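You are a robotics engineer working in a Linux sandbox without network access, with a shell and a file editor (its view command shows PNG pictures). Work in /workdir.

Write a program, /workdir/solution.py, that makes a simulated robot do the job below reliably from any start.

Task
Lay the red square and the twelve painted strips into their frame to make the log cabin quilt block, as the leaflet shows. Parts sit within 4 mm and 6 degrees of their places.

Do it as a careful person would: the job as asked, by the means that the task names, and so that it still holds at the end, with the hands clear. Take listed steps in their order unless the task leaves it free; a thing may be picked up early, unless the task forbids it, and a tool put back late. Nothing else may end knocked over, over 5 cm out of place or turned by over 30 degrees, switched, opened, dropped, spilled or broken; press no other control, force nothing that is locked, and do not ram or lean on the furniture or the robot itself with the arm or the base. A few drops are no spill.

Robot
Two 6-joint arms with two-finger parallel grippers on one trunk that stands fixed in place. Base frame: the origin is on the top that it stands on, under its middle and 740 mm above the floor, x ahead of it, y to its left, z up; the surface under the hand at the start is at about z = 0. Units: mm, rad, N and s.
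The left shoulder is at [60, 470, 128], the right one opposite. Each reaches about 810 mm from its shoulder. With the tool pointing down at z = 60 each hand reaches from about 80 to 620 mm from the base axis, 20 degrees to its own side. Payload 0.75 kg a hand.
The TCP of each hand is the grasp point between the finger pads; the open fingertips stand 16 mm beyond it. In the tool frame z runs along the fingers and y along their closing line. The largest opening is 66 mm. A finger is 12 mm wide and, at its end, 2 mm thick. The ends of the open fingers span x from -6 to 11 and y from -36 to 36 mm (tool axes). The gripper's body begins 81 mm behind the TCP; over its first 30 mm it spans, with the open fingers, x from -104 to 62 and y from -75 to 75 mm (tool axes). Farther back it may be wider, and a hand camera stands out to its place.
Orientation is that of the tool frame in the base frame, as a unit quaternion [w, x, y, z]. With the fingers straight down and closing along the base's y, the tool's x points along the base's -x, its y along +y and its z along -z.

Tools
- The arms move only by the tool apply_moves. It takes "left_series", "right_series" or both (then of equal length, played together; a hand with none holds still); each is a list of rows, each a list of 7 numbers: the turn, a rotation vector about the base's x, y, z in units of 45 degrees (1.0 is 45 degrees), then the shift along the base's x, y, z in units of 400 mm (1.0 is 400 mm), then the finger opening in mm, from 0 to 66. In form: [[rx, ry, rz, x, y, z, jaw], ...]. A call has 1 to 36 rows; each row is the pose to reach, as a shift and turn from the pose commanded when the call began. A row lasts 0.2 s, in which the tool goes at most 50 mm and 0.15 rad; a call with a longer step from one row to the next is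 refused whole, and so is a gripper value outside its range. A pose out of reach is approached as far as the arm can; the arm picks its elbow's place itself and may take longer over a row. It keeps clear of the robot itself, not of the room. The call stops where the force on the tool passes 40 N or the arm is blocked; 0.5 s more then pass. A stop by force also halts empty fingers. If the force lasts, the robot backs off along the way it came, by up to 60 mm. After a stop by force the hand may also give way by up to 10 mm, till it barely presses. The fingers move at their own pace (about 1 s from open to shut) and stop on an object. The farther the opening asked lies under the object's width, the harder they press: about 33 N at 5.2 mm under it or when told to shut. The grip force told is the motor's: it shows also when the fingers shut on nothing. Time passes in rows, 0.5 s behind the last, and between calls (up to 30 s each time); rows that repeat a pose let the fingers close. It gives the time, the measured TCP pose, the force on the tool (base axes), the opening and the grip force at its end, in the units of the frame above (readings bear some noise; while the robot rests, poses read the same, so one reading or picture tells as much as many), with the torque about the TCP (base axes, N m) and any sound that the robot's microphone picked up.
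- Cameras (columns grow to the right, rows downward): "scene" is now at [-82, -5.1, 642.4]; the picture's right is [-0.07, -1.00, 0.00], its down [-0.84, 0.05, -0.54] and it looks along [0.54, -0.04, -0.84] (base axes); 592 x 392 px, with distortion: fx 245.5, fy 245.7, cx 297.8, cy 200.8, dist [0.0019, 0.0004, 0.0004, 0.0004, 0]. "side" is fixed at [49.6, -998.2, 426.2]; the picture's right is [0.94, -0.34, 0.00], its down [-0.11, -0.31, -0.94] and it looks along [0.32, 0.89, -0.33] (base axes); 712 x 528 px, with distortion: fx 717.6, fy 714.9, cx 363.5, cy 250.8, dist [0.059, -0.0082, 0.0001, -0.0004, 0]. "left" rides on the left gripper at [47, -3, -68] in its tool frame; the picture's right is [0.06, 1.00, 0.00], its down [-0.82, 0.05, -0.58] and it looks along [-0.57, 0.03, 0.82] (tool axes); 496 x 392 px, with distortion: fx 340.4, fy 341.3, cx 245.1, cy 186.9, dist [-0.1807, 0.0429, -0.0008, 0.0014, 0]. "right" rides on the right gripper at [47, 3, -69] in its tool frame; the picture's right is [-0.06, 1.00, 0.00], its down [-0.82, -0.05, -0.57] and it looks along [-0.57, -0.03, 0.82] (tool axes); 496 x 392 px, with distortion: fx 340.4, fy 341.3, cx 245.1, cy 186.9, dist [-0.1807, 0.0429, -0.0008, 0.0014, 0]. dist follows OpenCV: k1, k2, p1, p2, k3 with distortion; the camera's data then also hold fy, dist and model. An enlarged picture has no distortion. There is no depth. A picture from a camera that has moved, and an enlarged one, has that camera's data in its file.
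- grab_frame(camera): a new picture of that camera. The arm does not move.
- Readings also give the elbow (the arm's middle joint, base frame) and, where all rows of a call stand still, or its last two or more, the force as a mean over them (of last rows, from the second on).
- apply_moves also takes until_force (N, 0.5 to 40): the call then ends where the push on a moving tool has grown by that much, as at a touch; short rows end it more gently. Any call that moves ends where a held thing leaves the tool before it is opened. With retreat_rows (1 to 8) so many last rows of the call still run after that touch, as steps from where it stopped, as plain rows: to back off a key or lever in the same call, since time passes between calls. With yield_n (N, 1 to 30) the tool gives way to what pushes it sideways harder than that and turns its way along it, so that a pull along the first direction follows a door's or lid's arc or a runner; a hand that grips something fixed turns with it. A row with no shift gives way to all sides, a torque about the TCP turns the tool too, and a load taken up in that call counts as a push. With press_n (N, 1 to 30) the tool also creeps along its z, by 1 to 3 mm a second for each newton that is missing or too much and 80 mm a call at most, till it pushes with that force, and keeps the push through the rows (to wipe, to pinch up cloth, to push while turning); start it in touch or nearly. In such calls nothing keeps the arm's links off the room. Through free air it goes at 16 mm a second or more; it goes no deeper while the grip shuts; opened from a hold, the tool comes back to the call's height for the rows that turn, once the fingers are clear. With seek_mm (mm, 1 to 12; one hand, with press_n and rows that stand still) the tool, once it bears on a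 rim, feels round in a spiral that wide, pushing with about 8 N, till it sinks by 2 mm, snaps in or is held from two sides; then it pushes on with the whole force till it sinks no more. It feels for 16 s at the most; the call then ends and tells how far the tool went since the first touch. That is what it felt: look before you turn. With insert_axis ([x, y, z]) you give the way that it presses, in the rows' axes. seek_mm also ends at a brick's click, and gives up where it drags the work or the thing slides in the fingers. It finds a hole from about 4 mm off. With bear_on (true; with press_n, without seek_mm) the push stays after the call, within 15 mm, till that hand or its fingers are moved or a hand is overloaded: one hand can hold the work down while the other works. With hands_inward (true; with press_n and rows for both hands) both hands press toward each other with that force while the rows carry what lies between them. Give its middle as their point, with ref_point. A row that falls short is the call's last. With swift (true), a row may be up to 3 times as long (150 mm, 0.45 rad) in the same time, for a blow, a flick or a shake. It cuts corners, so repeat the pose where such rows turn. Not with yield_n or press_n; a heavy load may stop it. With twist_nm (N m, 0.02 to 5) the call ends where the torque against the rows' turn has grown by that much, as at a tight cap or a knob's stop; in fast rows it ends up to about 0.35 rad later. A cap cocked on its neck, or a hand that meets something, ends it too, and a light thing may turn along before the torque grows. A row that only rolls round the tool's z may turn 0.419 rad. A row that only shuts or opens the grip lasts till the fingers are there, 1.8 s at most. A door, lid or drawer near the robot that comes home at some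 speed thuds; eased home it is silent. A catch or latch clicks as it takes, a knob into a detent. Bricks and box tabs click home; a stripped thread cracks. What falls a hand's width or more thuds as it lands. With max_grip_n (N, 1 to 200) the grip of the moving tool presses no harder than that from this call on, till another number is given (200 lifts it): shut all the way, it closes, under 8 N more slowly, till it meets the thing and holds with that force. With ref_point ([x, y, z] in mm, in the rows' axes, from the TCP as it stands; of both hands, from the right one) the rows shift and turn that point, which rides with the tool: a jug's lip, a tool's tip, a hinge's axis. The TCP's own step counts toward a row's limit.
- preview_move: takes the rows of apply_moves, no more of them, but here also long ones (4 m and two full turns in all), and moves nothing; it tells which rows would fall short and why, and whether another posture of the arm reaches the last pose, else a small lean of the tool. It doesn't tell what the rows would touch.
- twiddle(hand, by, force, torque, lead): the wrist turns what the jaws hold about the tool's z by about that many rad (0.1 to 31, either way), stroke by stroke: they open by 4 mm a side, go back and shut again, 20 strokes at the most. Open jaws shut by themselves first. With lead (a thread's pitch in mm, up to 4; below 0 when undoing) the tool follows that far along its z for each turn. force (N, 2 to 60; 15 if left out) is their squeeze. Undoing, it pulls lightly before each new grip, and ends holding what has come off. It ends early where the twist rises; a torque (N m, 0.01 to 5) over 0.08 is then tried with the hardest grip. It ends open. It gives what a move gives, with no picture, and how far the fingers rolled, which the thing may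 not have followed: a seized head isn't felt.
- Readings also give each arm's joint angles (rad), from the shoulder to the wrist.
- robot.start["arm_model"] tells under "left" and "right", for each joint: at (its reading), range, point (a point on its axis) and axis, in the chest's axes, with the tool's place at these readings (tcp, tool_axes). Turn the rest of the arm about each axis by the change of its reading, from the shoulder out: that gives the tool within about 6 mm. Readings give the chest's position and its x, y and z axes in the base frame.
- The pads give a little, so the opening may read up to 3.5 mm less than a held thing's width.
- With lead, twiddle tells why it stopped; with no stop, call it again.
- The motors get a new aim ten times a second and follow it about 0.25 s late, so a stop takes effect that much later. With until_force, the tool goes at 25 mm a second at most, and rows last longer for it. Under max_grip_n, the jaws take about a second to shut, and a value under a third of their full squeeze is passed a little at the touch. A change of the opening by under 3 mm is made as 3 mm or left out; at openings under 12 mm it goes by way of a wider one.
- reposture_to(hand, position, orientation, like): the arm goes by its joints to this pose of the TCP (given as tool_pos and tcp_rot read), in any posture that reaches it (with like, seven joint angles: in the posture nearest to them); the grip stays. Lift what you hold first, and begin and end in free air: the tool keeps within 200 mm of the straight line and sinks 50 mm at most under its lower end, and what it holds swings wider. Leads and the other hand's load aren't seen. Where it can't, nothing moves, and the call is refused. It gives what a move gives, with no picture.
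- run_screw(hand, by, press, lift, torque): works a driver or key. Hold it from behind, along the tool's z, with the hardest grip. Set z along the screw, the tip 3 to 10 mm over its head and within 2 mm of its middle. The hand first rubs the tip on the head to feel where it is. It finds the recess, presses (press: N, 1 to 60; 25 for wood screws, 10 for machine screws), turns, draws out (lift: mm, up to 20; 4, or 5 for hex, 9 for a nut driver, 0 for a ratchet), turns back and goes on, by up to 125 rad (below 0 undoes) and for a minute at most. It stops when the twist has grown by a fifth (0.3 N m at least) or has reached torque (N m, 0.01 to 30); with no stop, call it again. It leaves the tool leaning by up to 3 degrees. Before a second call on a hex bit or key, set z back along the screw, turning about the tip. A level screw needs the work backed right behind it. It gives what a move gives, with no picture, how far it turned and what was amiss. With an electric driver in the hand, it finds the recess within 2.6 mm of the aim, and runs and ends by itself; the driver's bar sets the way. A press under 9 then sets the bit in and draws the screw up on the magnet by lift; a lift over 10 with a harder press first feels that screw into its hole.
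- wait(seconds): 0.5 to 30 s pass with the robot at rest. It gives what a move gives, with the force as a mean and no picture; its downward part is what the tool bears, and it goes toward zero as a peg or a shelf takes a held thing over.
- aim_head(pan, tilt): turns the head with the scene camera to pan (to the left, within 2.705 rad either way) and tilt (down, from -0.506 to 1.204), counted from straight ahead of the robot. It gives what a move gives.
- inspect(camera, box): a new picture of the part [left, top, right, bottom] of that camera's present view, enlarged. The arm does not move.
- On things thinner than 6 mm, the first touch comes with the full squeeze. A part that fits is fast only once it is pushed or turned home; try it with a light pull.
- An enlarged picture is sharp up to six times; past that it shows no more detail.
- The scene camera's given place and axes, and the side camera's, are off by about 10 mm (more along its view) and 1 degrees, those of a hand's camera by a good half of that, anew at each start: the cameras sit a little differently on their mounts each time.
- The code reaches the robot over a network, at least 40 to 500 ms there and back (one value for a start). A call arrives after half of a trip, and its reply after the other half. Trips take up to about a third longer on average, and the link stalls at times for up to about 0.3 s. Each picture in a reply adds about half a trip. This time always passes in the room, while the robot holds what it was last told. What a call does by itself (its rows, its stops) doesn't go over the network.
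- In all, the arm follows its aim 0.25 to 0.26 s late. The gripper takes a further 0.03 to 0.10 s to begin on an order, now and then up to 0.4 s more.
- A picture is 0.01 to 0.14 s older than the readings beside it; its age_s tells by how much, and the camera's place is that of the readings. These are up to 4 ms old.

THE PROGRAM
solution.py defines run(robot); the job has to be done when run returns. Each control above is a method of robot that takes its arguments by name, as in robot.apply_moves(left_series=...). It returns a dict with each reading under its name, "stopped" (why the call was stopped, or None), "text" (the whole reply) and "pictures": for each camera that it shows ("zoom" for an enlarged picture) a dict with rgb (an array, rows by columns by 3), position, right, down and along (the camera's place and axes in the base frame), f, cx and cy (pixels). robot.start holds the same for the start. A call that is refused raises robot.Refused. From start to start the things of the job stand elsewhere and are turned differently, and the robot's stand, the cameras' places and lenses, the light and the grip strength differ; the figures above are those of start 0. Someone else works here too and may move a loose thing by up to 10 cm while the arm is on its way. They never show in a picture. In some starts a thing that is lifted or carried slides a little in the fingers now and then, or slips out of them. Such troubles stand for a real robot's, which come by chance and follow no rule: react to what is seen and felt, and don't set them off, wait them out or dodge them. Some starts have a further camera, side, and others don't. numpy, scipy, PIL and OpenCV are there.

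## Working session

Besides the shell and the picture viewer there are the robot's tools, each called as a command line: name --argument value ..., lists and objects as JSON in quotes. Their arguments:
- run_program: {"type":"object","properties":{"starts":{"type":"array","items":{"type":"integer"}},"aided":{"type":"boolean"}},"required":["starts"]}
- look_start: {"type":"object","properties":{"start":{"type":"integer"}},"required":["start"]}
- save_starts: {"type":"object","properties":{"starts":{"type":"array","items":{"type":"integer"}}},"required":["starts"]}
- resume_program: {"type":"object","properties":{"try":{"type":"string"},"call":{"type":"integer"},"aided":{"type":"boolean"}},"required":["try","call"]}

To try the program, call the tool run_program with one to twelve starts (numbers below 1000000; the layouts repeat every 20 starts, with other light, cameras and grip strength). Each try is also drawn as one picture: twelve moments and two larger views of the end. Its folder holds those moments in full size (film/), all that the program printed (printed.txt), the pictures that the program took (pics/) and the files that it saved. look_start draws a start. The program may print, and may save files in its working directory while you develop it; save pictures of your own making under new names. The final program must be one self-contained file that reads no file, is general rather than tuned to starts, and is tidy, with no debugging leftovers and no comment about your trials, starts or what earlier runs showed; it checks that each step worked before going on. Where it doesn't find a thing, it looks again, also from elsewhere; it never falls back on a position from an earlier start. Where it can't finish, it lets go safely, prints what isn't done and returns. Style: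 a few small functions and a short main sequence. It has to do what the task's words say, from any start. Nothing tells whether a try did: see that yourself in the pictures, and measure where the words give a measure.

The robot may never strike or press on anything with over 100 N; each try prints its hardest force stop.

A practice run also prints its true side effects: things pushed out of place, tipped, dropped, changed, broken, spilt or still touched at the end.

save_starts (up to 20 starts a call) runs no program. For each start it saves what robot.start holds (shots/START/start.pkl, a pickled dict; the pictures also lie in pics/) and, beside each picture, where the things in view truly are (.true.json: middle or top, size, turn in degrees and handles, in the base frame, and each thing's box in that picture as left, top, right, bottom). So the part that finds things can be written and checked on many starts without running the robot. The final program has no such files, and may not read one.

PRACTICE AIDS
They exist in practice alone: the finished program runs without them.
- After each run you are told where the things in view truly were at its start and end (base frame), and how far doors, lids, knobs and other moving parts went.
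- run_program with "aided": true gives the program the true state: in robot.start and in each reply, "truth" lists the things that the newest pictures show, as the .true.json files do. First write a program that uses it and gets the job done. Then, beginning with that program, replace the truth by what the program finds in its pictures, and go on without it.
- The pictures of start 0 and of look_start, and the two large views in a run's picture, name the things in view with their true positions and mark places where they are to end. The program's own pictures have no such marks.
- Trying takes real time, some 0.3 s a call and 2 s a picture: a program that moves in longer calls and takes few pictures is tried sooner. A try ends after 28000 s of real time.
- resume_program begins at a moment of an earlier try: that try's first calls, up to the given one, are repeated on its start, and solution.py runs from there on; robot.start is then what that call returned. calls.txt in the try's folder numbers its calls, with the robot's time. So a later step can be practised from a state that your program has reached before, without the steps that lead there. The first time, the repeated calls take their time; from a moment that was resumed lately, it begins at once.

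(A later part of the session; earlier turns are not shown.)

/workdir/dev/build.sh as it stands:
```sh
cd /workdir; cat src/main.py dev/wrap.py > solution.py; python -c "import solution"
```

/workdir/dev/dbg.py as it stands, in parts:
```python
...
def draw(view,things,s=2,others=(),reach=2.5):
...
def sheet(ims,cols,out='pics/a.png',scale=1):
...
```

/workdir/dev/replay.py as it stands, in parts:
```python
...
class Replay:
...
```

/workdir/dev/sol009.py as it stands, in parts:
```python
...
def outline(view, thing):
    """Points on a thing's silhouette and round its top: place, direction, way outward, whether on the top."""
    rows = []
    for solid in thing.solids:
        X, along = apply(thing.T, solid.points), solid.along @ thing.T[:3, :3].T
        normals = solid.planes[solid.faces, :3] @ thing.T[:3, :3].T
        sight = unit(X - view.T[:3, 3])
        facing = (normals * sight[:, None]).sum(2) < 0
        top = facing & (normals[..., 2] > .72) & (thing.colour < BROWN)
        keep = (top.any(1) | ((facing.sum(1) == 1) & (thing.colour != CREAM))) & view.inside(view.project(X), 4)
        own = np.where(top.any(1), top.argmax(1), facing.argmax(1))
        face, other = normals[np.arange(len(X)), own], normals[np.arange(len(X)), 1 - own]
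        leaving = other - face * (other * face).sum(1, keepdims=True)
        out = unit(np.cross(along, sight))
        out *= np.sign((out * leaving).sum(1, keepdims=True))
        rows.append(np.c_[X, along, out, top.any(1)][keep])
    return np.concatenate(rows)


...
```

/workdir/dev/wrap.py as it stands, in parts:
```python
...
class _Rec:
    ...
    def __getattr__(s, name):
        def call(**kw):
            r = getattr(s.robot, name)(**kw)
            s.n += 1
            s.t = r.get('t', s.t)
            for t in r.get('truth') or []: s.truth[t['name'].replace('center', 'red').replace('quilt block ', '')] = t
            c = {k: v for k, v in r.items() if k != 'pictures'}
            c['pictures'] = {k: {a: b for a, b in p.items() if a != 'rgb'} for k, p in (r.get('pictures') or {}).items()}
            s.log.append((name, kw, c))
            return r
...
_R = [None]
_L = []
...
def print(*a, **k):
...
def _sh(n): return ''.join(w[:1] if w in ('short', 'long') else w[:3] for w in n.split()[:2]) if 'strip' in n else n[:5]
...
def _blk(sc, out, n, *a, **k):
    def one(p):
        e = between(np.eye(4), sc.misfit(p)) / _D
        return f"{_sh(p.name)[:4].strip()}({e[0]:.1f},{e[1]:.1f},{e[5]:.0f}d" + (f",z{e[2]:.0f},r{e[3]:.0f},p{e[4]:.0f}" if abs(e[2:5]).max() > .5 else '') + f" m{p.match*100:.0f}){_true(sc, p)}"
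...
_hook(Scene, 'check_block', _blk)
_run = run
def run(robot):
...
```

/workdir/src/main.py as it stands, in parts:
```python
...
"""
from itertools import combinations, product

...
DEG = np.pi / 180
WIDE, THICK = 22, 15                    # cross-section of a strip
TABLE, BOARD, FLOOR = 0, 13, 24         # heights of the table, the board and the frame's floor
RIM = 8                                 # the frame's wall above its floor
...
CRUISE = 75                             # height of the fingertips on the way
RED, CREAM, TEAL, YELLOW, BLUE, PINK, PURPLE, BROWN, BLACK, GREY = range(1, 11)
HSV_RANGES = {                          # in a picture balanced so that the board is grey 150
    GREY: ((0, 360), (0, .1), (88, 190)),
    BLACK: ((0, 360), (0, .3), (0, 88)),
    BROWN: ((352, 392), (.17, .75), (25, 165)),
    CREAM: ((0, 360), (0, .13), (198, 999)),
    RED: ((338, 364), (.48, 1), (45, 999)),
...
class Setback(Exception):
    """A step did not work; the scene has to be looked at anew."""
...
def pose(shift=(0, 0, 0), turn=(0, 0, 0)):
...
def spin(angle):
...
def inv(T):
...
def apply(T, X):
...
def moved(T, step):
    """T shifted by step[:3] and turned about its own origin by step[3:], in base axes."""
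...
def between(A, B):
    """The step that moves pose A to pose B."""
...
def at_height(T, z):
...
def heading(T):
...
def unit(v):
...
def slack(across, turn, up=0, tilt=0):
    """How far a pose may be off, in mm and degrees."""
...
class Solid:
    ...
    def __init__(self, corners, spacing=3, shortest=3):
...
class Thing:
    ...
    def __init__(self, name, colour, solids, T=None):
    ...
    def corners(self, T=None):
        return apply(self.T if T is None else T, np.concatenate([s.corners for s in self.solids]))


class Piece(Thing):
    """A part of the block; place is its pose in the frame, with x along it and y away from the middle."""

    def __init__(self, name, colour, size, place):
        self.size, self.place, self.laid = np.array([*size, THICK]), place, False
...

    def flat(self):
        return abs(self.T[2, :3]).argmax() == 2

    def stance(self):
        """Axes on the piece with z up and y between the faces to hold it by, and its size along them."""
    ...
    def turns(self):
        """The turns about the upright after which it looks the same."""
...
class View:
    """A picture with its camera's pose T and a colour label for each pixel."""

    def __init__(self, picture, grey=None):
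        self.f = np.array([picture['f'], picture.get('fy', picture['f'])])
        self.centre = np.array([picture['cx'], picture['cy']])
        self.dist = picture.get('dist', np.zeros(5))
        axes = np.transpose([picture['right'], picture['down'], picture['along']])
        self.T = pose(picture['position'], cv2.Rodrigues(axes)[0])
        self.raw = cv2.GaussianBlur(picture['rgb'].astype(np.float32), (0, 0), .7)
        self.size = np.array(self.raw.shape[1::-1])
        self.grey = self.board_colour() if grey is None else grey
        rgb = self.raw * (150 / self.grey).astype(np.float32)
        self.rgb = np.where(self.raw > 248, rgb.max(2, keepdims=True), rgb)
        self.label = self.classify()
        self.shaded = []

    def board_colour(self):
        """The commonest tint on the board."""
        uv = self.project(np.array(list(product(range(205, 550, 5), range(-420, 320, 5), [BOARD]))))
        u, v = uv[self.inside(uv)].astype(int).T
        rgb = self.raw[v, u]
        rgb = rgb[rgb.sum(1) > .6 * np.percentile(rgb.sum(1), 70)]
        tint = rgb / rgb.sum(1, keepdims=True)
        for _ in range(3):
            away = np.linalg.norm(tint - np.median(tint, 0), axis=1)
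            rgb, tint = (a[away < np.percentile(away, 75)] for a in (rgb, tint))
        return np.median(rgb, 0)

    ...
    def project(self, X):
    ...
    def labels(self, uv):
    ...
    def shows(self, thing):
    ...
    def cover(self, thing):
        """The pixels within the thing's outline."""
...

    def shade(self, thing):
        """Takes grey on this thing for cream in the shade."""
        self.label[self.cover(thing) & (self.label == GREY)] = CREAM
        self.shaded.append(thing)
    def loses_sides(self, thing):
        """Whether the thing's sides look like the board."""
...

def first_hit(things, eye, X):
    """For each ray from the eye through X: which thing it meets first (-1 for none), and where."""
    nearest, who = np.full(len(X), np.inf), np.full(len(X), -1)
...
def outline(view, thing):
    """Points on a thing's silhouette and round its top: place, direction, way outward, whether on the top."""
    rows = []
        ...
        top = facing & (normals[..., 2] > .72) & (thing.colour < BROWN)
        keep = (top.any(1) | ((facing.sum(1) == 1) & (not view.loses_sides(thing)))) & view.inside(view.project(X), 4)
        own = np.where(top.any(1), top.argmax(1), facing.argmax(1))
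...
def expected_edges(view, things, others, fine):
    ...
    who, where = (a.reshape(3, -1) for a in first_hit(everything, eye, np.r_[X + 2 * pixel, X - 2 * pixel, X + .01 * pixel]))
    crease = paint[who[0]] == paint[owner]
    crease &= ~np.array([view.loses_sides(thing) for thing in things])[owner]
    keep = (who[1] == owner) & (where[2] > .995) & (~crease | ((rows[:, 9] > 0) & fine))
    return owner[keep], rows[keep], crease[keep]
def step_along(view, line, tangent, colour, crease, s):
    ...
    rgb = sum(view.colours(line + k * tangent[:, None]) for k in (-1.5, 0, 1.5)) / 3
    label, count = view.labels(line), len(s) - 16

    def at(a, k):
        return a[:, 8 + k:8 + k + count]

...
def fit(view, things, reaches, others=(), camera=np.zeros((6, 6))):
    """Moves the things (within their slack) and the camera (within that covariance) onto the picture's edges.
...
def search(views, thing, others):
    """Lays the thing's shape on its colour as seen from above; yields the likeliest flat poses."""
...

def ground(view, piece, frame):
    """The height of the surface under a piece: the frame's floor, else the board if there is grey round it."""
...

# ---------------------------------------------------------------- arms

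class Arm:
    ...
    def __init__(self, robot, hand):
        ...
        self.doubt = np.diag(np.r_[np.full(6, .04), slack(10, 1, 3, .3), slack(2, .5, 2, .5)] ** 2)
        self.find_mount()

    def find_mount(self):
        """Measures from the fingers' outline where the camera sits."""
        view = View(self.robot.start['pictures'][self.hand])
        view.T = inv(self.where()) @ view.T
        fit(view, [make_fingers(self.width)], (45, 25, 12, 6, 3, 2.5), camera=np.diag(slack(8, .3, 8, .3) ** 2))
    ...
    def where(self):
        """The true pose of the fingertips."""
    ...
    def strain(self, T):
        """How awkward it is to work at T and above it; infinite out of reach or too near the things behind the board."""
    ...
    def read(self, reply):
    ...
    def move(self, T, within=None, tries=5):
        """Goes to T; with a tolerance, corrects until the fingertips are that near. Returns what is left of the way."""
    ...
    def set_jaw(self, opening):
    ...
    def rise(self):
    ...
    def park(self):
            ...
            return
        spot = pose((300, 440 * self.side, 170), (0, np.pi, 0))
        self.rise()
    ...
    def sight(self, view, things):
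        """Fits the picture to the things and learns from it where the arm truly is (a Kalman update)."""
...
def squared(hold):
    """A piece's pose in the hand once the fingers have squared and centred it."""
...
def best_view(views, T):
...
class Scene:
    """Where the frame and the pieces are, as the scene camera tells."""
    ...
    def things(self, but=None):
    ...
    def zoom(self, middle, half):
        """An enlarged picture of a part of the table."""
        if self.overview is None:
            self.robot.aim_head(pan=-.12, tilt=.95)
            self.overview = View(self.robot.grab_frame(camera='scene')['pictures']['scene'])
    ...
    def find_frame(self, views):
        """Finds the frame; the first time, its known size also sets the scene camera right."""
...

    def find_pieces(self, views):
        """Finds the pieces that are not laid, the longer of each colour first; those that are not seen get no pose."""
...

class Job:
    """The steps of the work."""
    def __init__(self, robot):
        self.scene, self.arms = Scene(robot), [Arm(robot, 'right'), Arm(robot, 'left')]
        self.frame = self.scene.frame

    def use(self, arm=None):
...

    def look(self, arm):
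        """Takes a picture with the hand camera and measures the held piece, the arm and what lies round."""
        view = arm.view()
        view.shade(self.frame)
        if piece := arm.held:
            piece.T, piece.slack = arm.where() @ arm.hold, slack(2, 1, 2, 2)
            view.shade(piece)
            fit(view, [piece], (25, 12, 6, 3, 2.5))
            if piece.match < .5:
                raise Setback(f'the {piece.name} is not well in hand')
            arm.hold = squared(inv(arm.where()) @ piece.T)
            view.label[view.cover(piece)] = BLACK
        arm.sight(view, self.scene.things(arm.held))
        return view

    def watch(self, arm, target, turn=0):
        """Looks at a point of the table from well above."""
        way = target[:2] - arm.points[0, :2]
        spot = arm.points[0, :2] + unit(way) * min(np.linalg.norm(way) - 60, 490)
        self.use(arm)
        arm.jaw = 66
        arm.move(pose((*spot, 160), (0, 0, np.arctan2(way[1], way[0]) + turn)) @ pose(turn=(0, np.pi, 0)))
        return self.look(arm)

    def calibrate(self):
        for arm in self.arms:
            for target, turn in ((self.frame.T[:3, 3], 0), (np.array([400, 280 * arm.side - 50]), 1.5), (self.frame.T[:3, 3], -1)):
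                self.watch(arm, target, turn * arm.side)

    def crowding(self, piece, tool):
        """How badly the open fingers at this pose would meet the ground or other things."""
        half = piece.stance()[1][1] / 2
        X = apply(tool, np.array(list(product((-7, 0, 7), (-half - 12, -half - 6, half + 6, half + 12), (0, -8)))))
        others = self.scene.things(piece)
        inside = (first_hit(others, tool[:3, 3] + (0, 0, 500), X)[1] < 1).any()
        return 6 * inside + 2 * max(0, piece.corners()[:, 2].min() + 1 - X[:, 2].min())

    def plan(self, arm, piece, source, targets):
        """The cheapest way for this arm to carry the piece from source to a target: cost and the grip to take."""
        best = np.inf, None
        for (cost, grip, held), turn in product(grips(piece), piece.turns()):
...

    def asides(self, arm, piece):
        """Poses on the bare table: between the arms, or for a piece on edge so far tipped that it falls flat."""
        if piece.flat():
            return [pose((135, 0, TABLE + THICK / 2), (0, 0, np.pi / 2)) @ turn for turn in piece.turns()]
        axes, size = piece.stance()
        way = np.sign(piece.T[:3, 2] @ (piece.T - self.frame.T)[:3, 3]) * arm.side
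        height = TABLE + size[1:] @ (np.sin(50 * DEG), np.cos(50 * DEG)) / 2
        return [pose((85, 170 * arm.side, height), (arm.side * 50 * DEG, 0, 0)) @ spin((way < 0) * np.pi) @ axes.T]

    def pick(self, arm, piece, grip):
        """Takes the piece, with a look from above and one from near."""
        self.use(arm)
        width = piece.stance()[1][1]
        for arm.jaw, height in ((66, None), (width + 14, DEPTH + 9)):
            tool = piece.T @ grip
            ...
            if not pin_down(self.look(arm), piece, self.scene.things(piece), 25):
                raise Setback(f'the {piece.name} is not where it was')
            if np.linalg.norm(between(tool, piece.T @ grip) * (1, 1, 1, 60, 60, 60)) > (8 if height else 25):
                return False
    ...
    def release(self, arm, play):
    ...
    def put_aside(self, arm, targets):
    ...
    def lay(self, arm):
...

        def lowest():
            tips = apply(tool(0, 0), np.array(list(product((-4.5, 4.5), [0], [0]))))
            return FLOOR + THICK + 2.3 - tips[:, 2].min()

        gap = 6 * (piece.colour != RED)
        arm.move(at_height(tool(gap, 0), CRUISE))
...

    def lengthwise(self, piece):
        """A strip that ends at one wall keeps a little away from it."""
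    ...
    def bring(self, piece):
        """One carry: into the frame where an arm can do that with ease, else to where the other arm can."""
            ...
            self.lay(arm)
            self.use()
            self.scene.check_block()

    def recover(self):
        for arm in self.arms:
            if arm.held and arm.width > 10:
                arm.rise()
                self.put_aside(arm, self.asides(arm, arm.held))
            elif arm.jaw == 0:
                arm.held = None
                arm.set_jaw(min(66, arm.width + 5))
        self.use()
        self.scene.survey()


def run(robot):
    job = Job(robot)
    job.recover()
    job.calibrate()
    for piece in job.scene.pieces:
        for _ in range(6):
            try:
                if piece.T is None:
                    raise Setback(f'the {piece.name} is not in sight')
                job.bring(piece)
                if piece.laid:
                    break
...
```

View /workdir/pics/a.png

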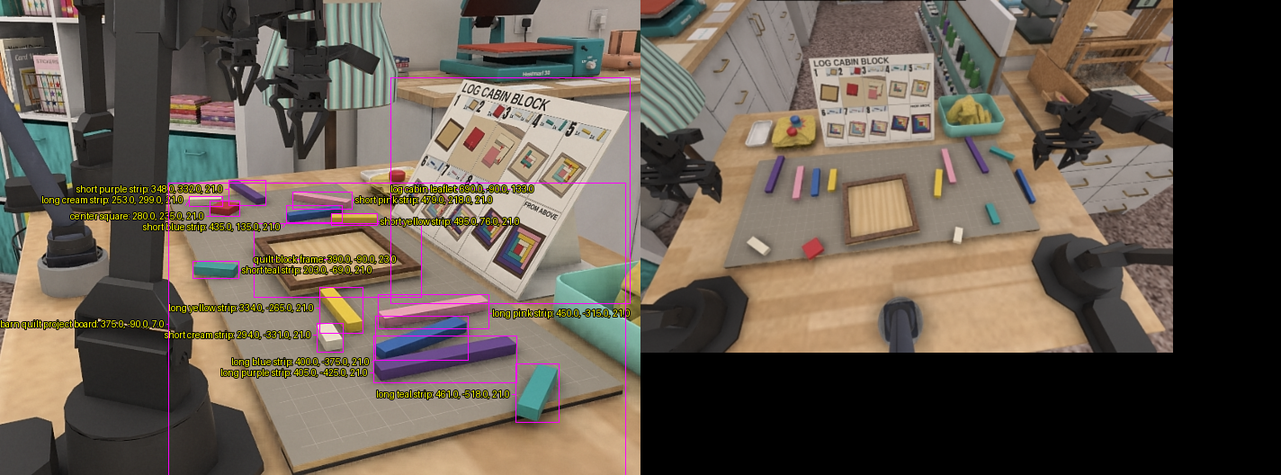

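```bash
cd /workdir; cp src/main.py dev/main_012.py; python - <<'E'
import re
s=open('src/main.py').read()
def rep(a,b,n=1):
    global s
    assert s.count(a)==n,(a,s.count(a))
    s=s.replace(a,b)
def cut(a,b,new):
    global s
    i=s.index(a); j=s.index(b,i) if b else len(s)
    s=s[:i]+new+s[j:]
rep("from itertools import combinations, product","from itertools import combinations, permutations, product")
rep("GREY: ((0, 360), (0, .1), (88, 190))","GREY: ((0, 360), (0, .14), (88, 198))")
rep("CREAM: ((0, 360), (0, .13), (198, 999))","CREAM: ((0, 360), (0, .14), (198, 999))")
rep('''        return apply(self.T if T is None else T, np.concatenate([s.corners for s in self.solids]))
''','''        return apply(self.T if T is None else T, np.concatenate([s.corners for s in self.solids]))

    def contains(self, X):
        """Whether any of these points lies inside."""
        X = apply(inv(self.T), X)
        return any((X @ s.planes[:, :3].T < -s.planes[:, 3]).all(1).any() for s in self.solids)
''')
rep('''    def flat(self):
''','''    def bulk(self, T, margin):
        """Points all through the piece at pose T, grown by the margin."""
        return apply(T, np.array(list(product(*(np.linspace(-h, h, int(h / 5) + 2) for h in self.size / 2 + margin)))))

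    def flat(self):
''')
rep("def __init__(self, picture, grey=None):","def __init__(self, picture, grey=None, frame=None):")
rep("self.board_colour() if","self.board_colour(frame) if")
rep("        self.shaded = []\n","")
rep('''    def board_colour(self):
        """The commonest tint on the board."""
        uv = self.project(np.array(list(product(range(205, 550, 5), range(-420, 320, 5), [BOARD]))))
''','''    def board_colour(self, frame):
        """The commonest tint on the board, away from the frame if that is known."""
        X = np.array(list(product(range(205, 550, 5), range(-420, 320, 5), [BOARD])))
        uv = self.project(X[abs(apply(inv(frame.T), X)).max(1) > 130] if frame else X)
''')
cut("    def shade(self, thing):","\ndef first_hit","")
rep("(not view.loses_sides(thing))","(thing.colour != CREAM)")
rep('''    """Points on a thing's silhouette and round its top: place, direction, way outward, whether on the top."""''',
'''    """Points round a thing's top and on its silhouette: place, direction, way outward, whether on the top.

    Of cream things only the top counts, as their sides look like the board.
    """''')
rep('''    crease = paint[who[0]] == paint[owner]
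    crease &= ~np.array([view.loses_sides(thing) for thing in things])[owner]
''','''    crease = (paint[who[0]] == paint[owner]) & ((paint[owner] != CREAM) | (who[0] != owner))
''')
rep('''    label, count = view.labels(line), len(s) - 16
''','''    label, count = view.labels(line), len(s) - 16
    pale = rgb.sum(2) * np.isin(label, (CREAM, GREY)) * (colour == CREAM)
    label = np.where(pale > 0, np.where(pale > .88 * pale.max(1, keepdims=True), CREAM, GREY), label)
''')
cut("def ground(view, piece, frame):","# ---------------------------------------------------------------- arms",'''def grounds(view, piece, frame):
    """The heights of the surfaces that a piece may lie on, the likelier first: the board if there is grey round it."""
    if abs(apply(inv(frame.T), piece.T[:3, 3])[:2]).max() < 88:
        return [FLOOR]
    axes, size = piece.stance()
    ring = apply(piece.T @ axes, (size / 2 + (15, 15, 0)) * list(product((-1, -.5, 0, .5, 1), (-1, 1), [-1])))
    low = ring[ring[:, 2] < ring[:, 2].min() + 6]
    return [BOARD, TABLE] if (view.labels(view.project(low)) == GREY).mean() > .15 else [TABLE, BOARD]


def settled(view, piece, ground, others):
    """The piece's pose slid along the line of sight until it rests on the ground or on other things."""
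    ray, lowest = piece.T[:3, 3] - view.T[:3, 3], piece.corners()[:, 2].min() - .3
    levels = sorted({ground, ground + THICK, FLOOR + RIM, FLOOR + THICK})
    poses = [moved(piece.T, np.r_[ray * (z - lowest) / ray[2], 0, 0, 0]) for z in levels]
    return next((T for T in poses if not any(t.contains(piece.bulk(T, -3.5)) for t in others)), poses[0])


def pin_down(view, piece, others, reach):
    """Finds how a piece lies near its supposed pose: flat, on edge or tilted. The frame is first of the others.

    Returns how sure that is; 0 if it is not there.
    """
    flat = pose(piece.T[:3, 3], (0, 0, heading(piece.T)))
    guesses = [(flat, 0, .15), (piece.T, 8, .02), (flat @ pose(turn=(np.pi / 2, 0, 0)), 0, .05)]
    tilts = (25, 0), (-25, 0), (0, 20), (0, -20), (60, 0), (-60, 0), (0, 90)
    guesses += [(flat @ pose(turn=(roll * DEG, pitch * DEG, 0)), 8, 0) for roll, pitch in tilts]
    best = 0, 0, piece.T, piece.slack
    for (piece.T, free, bonus), rank in product(guesses, (0, 1)):
        for ground in grounds(view, piece, others[0])[rank:rank + 1]:
            piece.T, piece.slack = settled(view, piece, ground, others), slack(8, 8, free, free)
            fit(view, [piece], (reach, reach / 2, 4, 2.5, 2.5), others)
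            piece.T, piece.slack = settled(view, piece, ground, others), slack(3, 3, 0, free / 4)
            fit(view, [piece], (2.5,), others)
            score = piece.match + bonus - .04 * rank
            if piece.match > .6 and piece.seen > 15 and score > best[0]:
                best = score, piece.match, piece.T, piece.slack
        if best[0] > 1:
            break
    score, piece.match, piece.T, piece.slack = best
    return score


''')
rep("        self.find_mount()\n","        self.mount = self.grey = None\n")
rep('''    def find_mount(self):
        """Measures from the fingers' outline where the camera sits."""
        view = View(self.robot.start['pictures'][self.hand])
''','''    def meet_camera(self, frame):
        """Measures the camera's colour cast on the board, and from the fingers' outline where it sits."""
        view = View(self.robot.grab_frame(camera=self.hand)['pictures'][self.hand], frame=frame)
''')
rep("spot = pose((300, 440 * self.side, 170)","spot = pose((280, 470 * self.side, 220)")
cut("    def find_pieces(self, views):","class Job:",'''    def find(self, piece, views):
        """Looks for a piece all over these pictures. Returns how sure that is; one that is not seen gets no pose."""
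        best, others = (0, None), self.things(piece)
        for piece.T in search(views, piece, others):
            best = max(best, (pin_down(best_view(views, piece.T), piece, others, 10), piece.T), key=lambda found: found[0])
            if best[0] > 1.1:
                break
        piece.T, piece.slack = best[1], slack(3, 3)
        return best[0]

    def find_pieces(self, views):
        """Finds the pieces that are not laid; those of one colour are tried in both orders."""
        loose = [piece for piece in self.pieces if not piece.laid]
        for piece in loose:
            piece.T = None
        for colour in {piece.colour for piece in loose}:
            results = []
            for order in permutations(piece for piece in loose if piece.colour == colour):
                for piece in order:
                    piece.T = None
                results.append((sum(self.find(piece, views) for piece in order), [(piece, piece.T) for piece in order]))
            for piece, piece.T in max(results, key=lambda result: result[0])[1]:
                piece.laid = self.in_place(piece, 12, 30)

    def survey(self):
        views = [self.zoom((350, y), 250) for y in (280, -50, -380)]
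        self.find_frame(views)
        self.check_block()
        self.find_pieces(views)

    def check_block(self):
        """Measures the frame and the pieces in it; those that are far from their places no longer count as laid."""
        view, block = self.zoom(self.frame.T[:2, 3], 135), [piece for piece in self.pieces if piece.laid]
        self.frame.slack = slack(3, 1)
        for piece in block:
            piece.T, piece.slack = self.frame.T @ piece.place, slack(3, 2)
        fit(view, [self.frame] + block, (20, 12, 6, 4, 2.5, 2.5))
        self.frame.slack = slack(.5, .2)
        if self.frame.match < .6:
            raise Setback('the frame has moved')
        for piece in reversed(block):
            if piece.match < .7 and not pin_down(view, piece, self.things(piece), 20):
                self.find(piece, [view])
            piece.laid, piece.slack = self.in_place(piece, 12, 30), slack(.7, .5)

    def misfit(self, piece):
        """The shift and the turn that part a piece from its place."""
        steps = [between(np.eye(4), inv(self.frame.T @ piece.place) @ piece.T @ turn) for turn in piece.turns()]
        return min(steps, key=lambda step: np.linalg.norm(step[3:]))

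    def in_place(self, piece, mm, degrees):
        return piece.T is not None and (np.linalg.norm(self.misfit(piece).reshape(2, 3), axis=1) < (mm, degrees * DEG)).all()

    def bulge(self):
        """How far the block stands out beyond its outline at the worst, and that spot of the outline, with y outward."""
        block, worst = [piece for piece in self.pieces if piece.laid], (0, None)
        for k, piece in product(range(4), block):
            side = spin(k * np.pi / 2)
            edge = max(p.corners(inv(side) @ p.place)[:, 1].max() for p in block)
            x, y, z = piece.corners(inv(self.frame.T @ side) @ piece.T).T
            out = np.maximum(y - edge + (y > edge - 3) * (z < THICK - 1) * z / 2, 0)
            if out.max() > worst[0]:
                along = .3 * x.mean() + .7 * np.average(x, weights=out)
                worst = out.max(), self.frame.T @ side @ pose((along, edge, RIM + 2.5))
        return worst


''')
rep('''        self.frame = self.scene.frame
''','''        self.frame, self.lost, self.nudges = self.scene.frame, True, 0
''')
cut("    def look(self, arm):","    def crowding(",'''    def look(self, arm):
        """Takes a picture with the hand camera and measures the held piece, the arm and what lies round."""
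        view = arm.view()
        if piece := arm.held:
            for swung in (0, 15, -15, 30, -30):
                piece.T, piece.slack = arm.where() @ pose(turn=(0, swung * DEG, 0)) @ arm.hold, slack(2, 1, 2, 2)
                fit(view, [piece], (25, 12, 6, 3, 2.5))
                if piece.match > .55:
                    break
            else:
                raise Setback(f'the {piece.name} is not well in hand')
            arm.hold = squared(inv(arm.where()) @ piece.T)
            view.label[view.cover(piece)] = BLACK
        arm.sight(view, self.scene.things(arm.held))
        return view

    def look_at_block(self, arm):
        view = self.look(arm)
        block = [t for t in self.scene.things(arm.held) if (t is self.frame or t.laid) and view.shows(t)]
        if sum(t.seen for t in block if t.match > .6) < 25:
            raise Setback('the frame has moved')

    def watch(self, arm, target, turn=0):
        """Looks at a point of the table from well above."""
        way = target[:2] - arm.points[0, :2]
        spot = arm.points[0, :2] + unit(way) * np.clip(np.linalg.norm(way) - 60, 200, 490)
        self.use(arm)
        arm.rise()
        arm.jaw = 66
        arm.move(pose((*spot, 160), (0, 0, np.arctan2(way[1], way[0]) + turn)) @ pose(turn=(0, np.pi, 0)))
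        if arm.mount is None:
            arm.meet_camera(self.frame)
        return self.look(arm)

    def calibrate(self, arm):
        for target, turn in ((self.frame.T[:3, 3], 0), (np.array([400, 280 * arm.side - 50]), 1.5), (self.frame.T[:3, 3], -1)):
            self.watch(arm, target, turn * arm.side)

    def seek(self, piece):
        """Looks for a missing piece again with the scene camera, then with the hand cameras."""
        self.use()
        self.scene.survey()
        for arm, (x, y) in product(self.arms, ((480, 500), (450, 250), (400, 0), (150, 150))):
            if piece.T is None:
                self.scene.find(piece, [self.watch(arm, np.array([x, y * arm.side]))])
        if piece.T is None:
            raise Setback(f'the {piece.name} is not in sight')

''')
cut("    def crowding(","    def plan(",'''    def crowding(self, piece, tool):
        """How badly the open fingers at this pose would meet the ground or other things."""
        half = piece.stance()[1][1] / 2
        X = apply(tool, np.array(list(product((-7, 0, 7), (-half - 12, -half - 6, half + 6, half + 12), (0, -8)))))
        inside = any(thing.contains(X) for thing in self.scene.things(piece))
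        return 6 * inside + 2 * max(0, piece.corners()[:, 2].min() + 1 - X[:, 2].min())

''')
cut("    def asides(","    def pick(",'''    def asides(self, arm, piece):
        """Free poses on the bare table: between the arms, or for a piece on edge so far tipped that it falls flat."""
        if piece.flat():
            spots = [pose((x, y, TABLE + THICK / 2), (0, 0, np.pi / 2)) for x, y in product((125, 75), (0, 70, -70))]
        else:
            axes, size = piece.stance()
            way = np.sign(piece.T[:3, 2] @ (piece.T - self.frame.T)[:3, 3]) * arm.side
            height = TABLE + size[1:] @ (np.sin(50 * DEG), np.cos(50 * DEG)) / 2
            spots = [pose((75, y * arm.side, height), (arm.side * 50 * DEG, 0, 0)) @ spin((way < 0) * np.pi) @ axes.T
                     for y in (170, 240, 100)]
        spot = min(spots, key=lambda T: any(t.contains(piece.bulk(T, 20)) for t in self.scene.things(piece)))
        return [spot @ turn for turn in piece.turns()] if piece.flat() else [spot]

''')
rep('''                raise Setback(f'the {piece.name} is not where it was')
''','''                self.scene.find(piece, [self.watch(arm, tool[:3, 3])])
                return False
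''')
cut("        gap = 6 *","    def lengthwise",'''        if arm.strain(tool(0, 0)) == np.inf:
            raise Setback(f'the {piece.name} has turned in the hand')
        gap = 6 * (piece.colour != RED)
        arm.move(at_height(tool(gap, 0), CRUISE))
        self.look_at_block(arm)
        arm.move(tool(gap, 20))
        self.look_at_block(arm)
        if piece.colour == RED:
            arm.move(tool(0, 2), 1.2)
        else:
            if arm.move(tool(gap, height()), 1.6)[2] < -3:
                raise Setback(f'the {piece.name} came down on something')
            self.look(arm)
            arm.move(tool(-squeeze, height()), 1.2, 4)
        self.release(arm, 1.5)
        piece.laid, self.nudges = True, 0

''')
rep('''        def lowest():
            tips = apply(tool(0, 0), np.array(list(product((-4.5, 4.5), [0], [0]))))
            return FLOOR + THICK + 2.3 - tips[:, 2].min()
''','''        def height():
            tips = apply(tool(0, 0), np.array([(-4.5, 0, 0), (4.5, 0, 0)]))
            return max(FLOOR + THICK + 2.3 - tips[:, 2].min(), (RIM + 2.5) * (squeeze > 0))
''')
rep('''            self.use()
            self.scene.check_block()

    def recover(self):''','''            self.use()
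            self.scene.check_block()

    def nudge(self, bulge, spot):
        """Pushes what stands out back to the block's outline with one fingertip; the other passes above the block."""
        options = []
        for arm, flip, lean in product(self.arms, (0, np.pi), np.array([0, 10, -10, 20, -20, 30, -30]) * DEG):
            tool = pose((0, 0, 4.5 * abs(np.sin(lean))), (-10 * DEG, 0, 0)) @ pose((0, -33, 0), (0, 0, flip))
            tool = tool @ pose(turn=(0, np.pi + lean, 0))
            options.append((arm.strain(spot @ tool) + 10 * lean ** 2, arm, tool))
        cost, arm, tool = min(options, key=lambda option: option[0])
        self.nudges += 1
        if cost == np.inf:
            return
        self.use(arm)
        arm.jaw, start = 66, spot @ pose((0, bulge + 5, 0)) @ tool
        for above in (at_height(start, CRUISE), pose((0, 0, 15)) @ start):
            arm.move(above)
            self.look_at_block(arm)
        arm.move(start, 1.6, 3)
        arm.move(spot @ tool, 1.2, 3)
        arm.move(spot @ pose((0, 5, 3)) @ tool)
        self.use()
        self.scene.check_block()

    def recover(self):''')
cut("    def recover(self):",None,'''    def let_go(self):
        """Puts down what the hands hold and takes them out of the way."""
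        for arm in self.arms:
            if arm.held and arm.width > 10:
                arm.rise()
                self.put_aside(arm, self.asides(arm, arm.held))
            elif arm.jaw == 0:
                arm.held = None
                arm.set_jaw(min(66, arm.width + 5))
        self.use()

    def step(self):
        """Does the next thing that is needed. Returns whether all is done."""
        if self.lost:
            self.let_go()
            self.scene.survey()
            self.lost = False
        for arm in self.arms:
            if arm.mount is None:
                self.calibrate(arm)
        bulge, spot = self.scene.bulge()
        piece = next((piece for piece in self.scene.pieces if not piece.laid), None)
        if bulge > 2.4 and self.nudges < 5:
            self.nudge(bulge, spot)
        elif piece is None:
            return True
        elif piece.T is None:
            self.seek(piece)
        else:
            self.bring(piece)
        return False


def run(robot):
    job = Job(robot)
    for _ in range(70):
        try:
            if job.step():
                break
        except Setback as setback:
            print(setback)
            job.lost = True
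    job.let_go()
    undone = [piece.name for piece in job.scene.pieces if not job.scene.in_place(piece, 4, 6)]
    print('Not in place: ' + ', '.join(undone) if undone else 'The block is laid.')
''')
open('src/main.py','w').write(s)
w=open('dev/wrap.py').read()
w=w.replace("e = between(np.eye(4), sc.misfit(p)) / _D","e = sc.misfit(p) / _D")
w=w.replace("_run = run","""_old_nudge = Job.nudge
def _nudge(job, b, spot):
    print('NUDGE', f'{b:.1f}', (inv(job.frame.T) @ spot)[:2, 3], (inv(job.frame.T) @ spot)[:2, 1].round())
    _old_nudge(job, b, spot)
Job.nudge = _nudge
_run = run""")
open('dev/wrap.py','w').write(w)
E
sh dev/build.sh; ls runs/007_start101 runs/007_start101/pics; cat runs/007_start101/calls.txt; ls runs/010_start0 runs/011_start20; ls shots/0 shots/0/*
```

```text
runs/007_start101:
calls.txt
film
film.png
pics
printed.txt
solution.py

runs/007_start101/pics:
000_left.json
000_left.png
000_right.json
000_right.png
000_scene.json
000_scene.png
000_side.json
000_side.png
1 6.3 s apply_moves
2 11.0 s apply_moves
runs/010_start0:
calls.txt
film
film.png
pics
printed.txt
rec.pkl
solution.py

runs/011_start20:
calls.txt
film
film.png
out.pkl
pics
printed.txt
rec.pkl
solution.py
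shots/0/start.pkl

shots/0:
pics
start.pkl

shots/0/pics:
000_left.json
000_left.png
000_left.true.json
000_right.json
000_right.png
000_right.true.json
000_scene.json
000_scene.png
000_scene.true.json
000_side.json
000_side.png
000_side.true.json
```

```bash
cd /workdir; cat > dev/v1.py <<'E'
# first survey of recorded runs with the present code
from dbg import *
import time
for run in sys.argv[1:]:
    R=Replay(run); rec=S._Rec(R); S._R[0]=rec; S._L.clear()
    k=next(i for i,c in enumerate(R.log) if c[0]=='aim_head'); R.i=k; R.k=sum(len(c[2]['pictures']) for c in R.log[:k])
    for c in R.log[:k+8]:
        for t in c[2].get('truth') or []: rec.truth[t['name'].replace('center', 'red').replace('quilt block ', '')] = t
    sc=S.Scene(rec); t0=time.process_time(); sc.survey()
    off=sc.frame.T[:3,3]-rec.truth['frame']['centre']; off[2]=0
    out=[]
    for p in sc.pieces:
        t=rec.truth[p.name]
        if p.T is None: out.append(f'{S._sh(p.name)} NONE'); continue
        e=p.T[:3,3]-t['centre']-off; tilt=np.arccos(min(1,abs(p.T[2,2])))/S.DEG
        if abs(e).max()>4 or abs(tilt-t['tilt'])>4 or p.match<.85: out.append(f"{S._sh(p.name)} {e} t{tilt:.0f}/{t['tilt']} m{p.match:.2f}")
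    print(run,f'{time.process_time()-t0:.0f}s off',off[:2],' | '.join(out))
E
python dev/v1.py 012_start0 012_start1 012_start15
```

```text
012_start0 14s off [ 6.9 -0.4] stea [-0.6 -0.3  1. ] t7/0 m0.00 | sblu [-1.8  0.7 -0.5] t0/0 m0.00 | spin [-2.6  0.8 -0.5] t0/0 m0.00
012_start1 18s off [-7.9  1.6] syel [-0.8  1.5 -0.5] t0/0 m0.00 | lblu [2.2 1.  0. ] t90/90 m0.60 | spin [-1.3  1.9 -0.5] t0/0 m0.62 | lpin [-2.   0.9  3.4] t16/0 m0.61
012_start15 16s off [-11.4  15.7] red s [-4.9 -2.2  9.2] t17/32 m0.96 | stea [ 0.6 -0.8 -0.5] t0/0 m0.00 | ltea [ 4.7 -2.2 -3.6] t57/17 m0.00 | syel [-1.3 -0.8  1.6] t11/0 m0.00 | lyel [ 0.5  0.7 -0.5] t0/0 m0.00 | lpin [ 0.6  0.3 -0.5] t0/0 m0.61
```

```bash
cd /workdir; cat > dev/v2.py <<'E'
# draw flat fits in the survey zooms: v2.py RUN:name ...
from dbg import *
ims=[]
for a in sys.argv[1:]:
    run,name=a.split(':')
    R=Replay(run); rec=S._Rec(R); S._R[0]=rec
    k=next(i for i,c in enumerate(R.log) if c[0]=='aim_head'); R.i=k; R.k=sum(len(c[2]['pictures']) for c in R.log[:k])
    sc=S.Scene(rec); views=[sc.zoom((350,y),250) for y in (280,-50,-380)]; sc.find_frame(views)
    for c in R.log[:k+8]:
        for t in c[2].get('truth') or []: rec.truth[t['name'].replace('center', 'red').replace('quilt block ', '')] = t
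    off=sc.frame.T[:3,3]-rec.truth['frame']['centre']; off[2]=0
    p=next(p for p in sc.pieces if S._sh(p.name).startswith(name)); t=rec.truth[p.name]
    p.T=S.pose(np.r_[(t['centre']+off)[:2],20.5],(0,0,t['yaw']*S.DEG)); p.slack=S.slack(8,8)
    v=S.best_view(views,p.T); S.fit(v,[p],(10,5,4,2.5,2.5),[sc.frame]); print(a,p.match,p.seen,v.size,v.f)
    u,w=v.project(p.T[:3,3]).astype(int); s=4
    box=np.s_[max(0,w-55)*s:(w+55)*s,max(0,u-50)*s:(u+50)*s]
    ims+= [draw(v,[p],s)[box],labels(v,s)[box]]
sheet(ims,4)
E
python dev/v2.py 012_start15:syel 012_start1:lpin 012_start0:stea 012_start15:red
```

```text
012_start15:syel 0.7580645161290323 94 [592 393] [622.1 622.1]
012_start1:lpin 0.6947368421052632 132 [592 393] [625.1 625.1]
012_start0:stea 0.78 78 [592 393] [626.4 626.4]
012_start15:red 0.64 64 [592 393] [622.1 622.1]
```

View /workdir/pics/a.png

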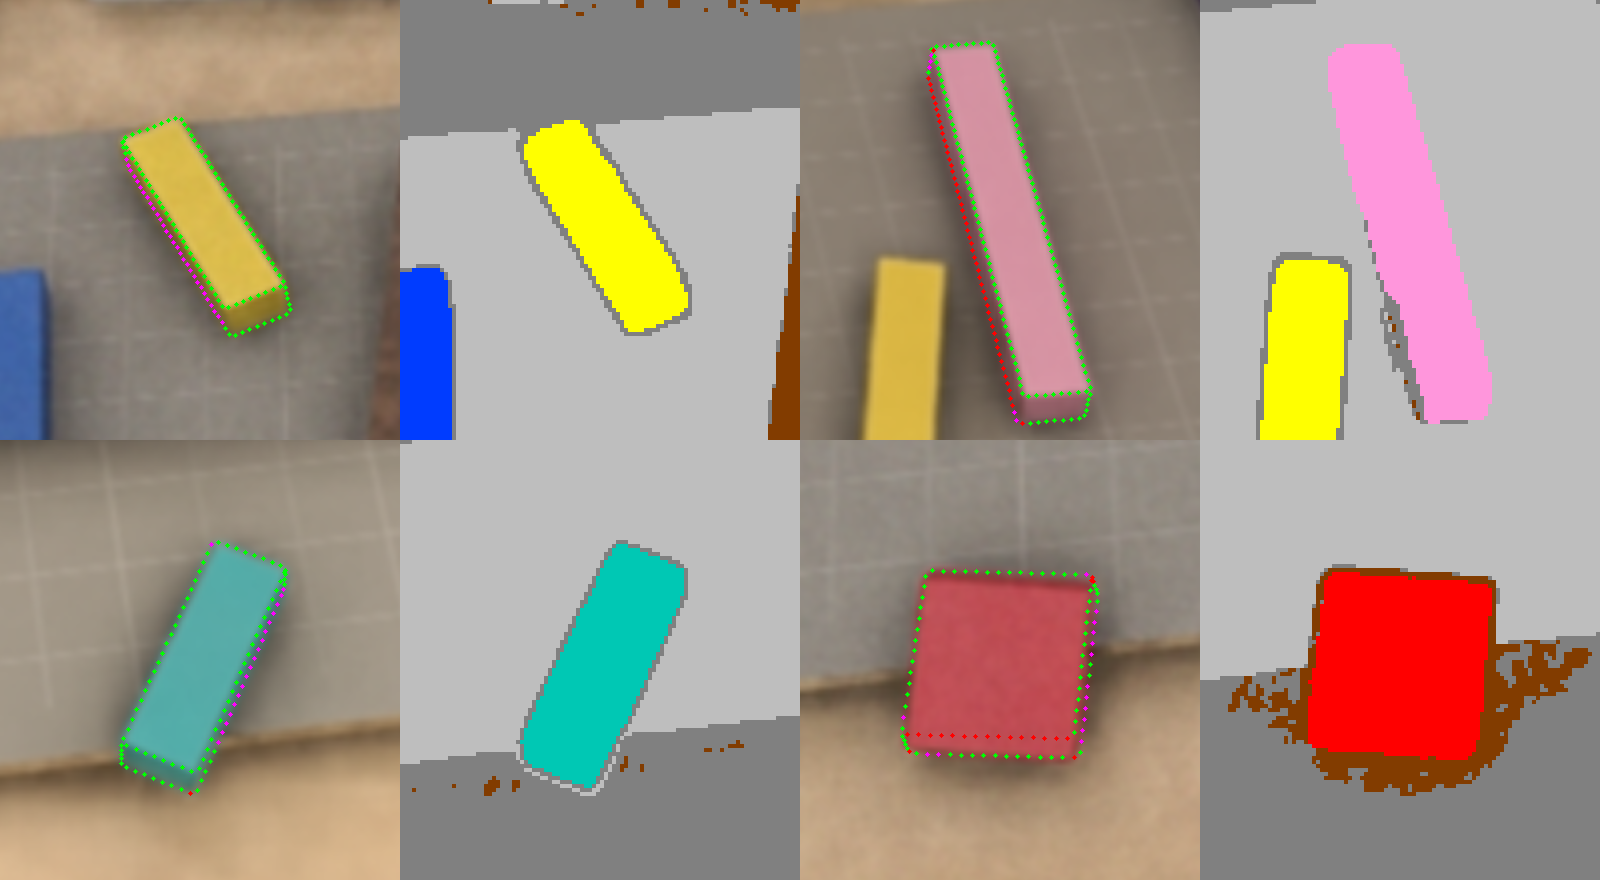

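```bash
cd /workdir; cat > dev/ed.py <<'E'
class Ed:
    def __init__(s,f='/workdir/src/main.py'): s.f=f; s.s=open(f).read()
    def rep(s,a,b,n=1):
        assert s.s.count(a)==n,(a,s.s.count(a)); s.s=s.s.replace(a,b)
    def cut(s,a,b,new):
        assert s.s.count(a)==1,(a,s.s.count(a))
        i=s.s.index(a); j=s.s.index(b,i) if b else len(s.s); s.s=s.s[:i]+new+s.s[j:]
    def save(s): open(s.f,'w').write(s.s)
E
python - <<'E'
import sys; sys.path.insert(0,'dev')
from ed import Ed
e=Ed()
e.cut("        keep = (top.any(1) |","        own = np.where",'')
e.rep('''        leaving = other - face''','''        pixels = THICK * abs((face * sight).sum(1)) * view.f[0] / np.linalg.norm(X - view.T[:3, 3], axis=1)
        clear = (facing.sum(1) == 1) & (thing.colour != CREAM) & ((pixels > 5) | (thing.colour >= BROWN))
        keep = (top.any(1) | clear) & view.inside(view.project(X), 4)
        leaving = other - face''')
e.rep("    Of cream things only the top counts, as their sides look like the board.","    Sides that look very narrow do not count, nor do cream ones, which look like the board.")
e.cut("def grounds(view","def settled",'''def ground_of(view, piece):
    """Whether a piece outside the frame seems to rest on the board or on the table."""
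    axes, size = piece.stance()
    ring = apply(piece.T @ axes, (size / 2 + (15, 15, 0)) * list(product((-1, -.5, 0, .5, 1), (-1, 1), [-1])))
    low = ring[ring[:, 2] < ring[:, 2].min() + 6]
    return BOARD if (view.labels(view.project(low)) == GREY).mean() > .15 else TABLE


''')
e.cut("    best = 0, 0, piece.T, piece.slack","    score, piece.match",'''    grounds = [FLOOR] if abs(apply(inv(others[0].T), flat[:3, 3])[:2]).max() < 95 else [BOARD, TABLE]
    best = 0, 0, piece.T, piece.slack
    for guess, free, bonus in guesses:
        for piece.T, ground in product([guess], grounds):
            piece.T, piece.slack = settled(view, piece, ground, others), slack(8, 8, free, free)
            fit(view, [piece], (reach, reach / 2, 4, 2.5, 2.5), others)
            piece.T, piece.slack = settled(view, piece, ground, others), slack(3, 3, 0, free / 4)
            fit(view, [piece], (2.5,), others)
            score = piece.match + bonus - .06 * (ground not in (FLOOR, ground_of(view, piece)))
            if piece.match > .6 and piece.seen > 15 and score > best[0]:
                best = score, piece.match, piece.T, piece.slack
        if best[0] > 1:
            break
''')
e.rep("(flat, 0, .15)","(flat, 0, .18)")
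e.save()
E
sh dev/build.sh; sed -i 's/ or p.match<.85//' dev/v1.py; python dev/v1.py 012_start0 012_start1 012_start15
```

```text
012_start0 9s off [ 6.9 -0.4] 
012_start1 12s off [-7.9  1.6] 
012_start15 11s off [-11.4  15.7] red s [-5.5 -1.9  1.5] t0/32 m0.93 | ltea [ 12.6  -9.2 -11.5] t0/17 m0.00
```

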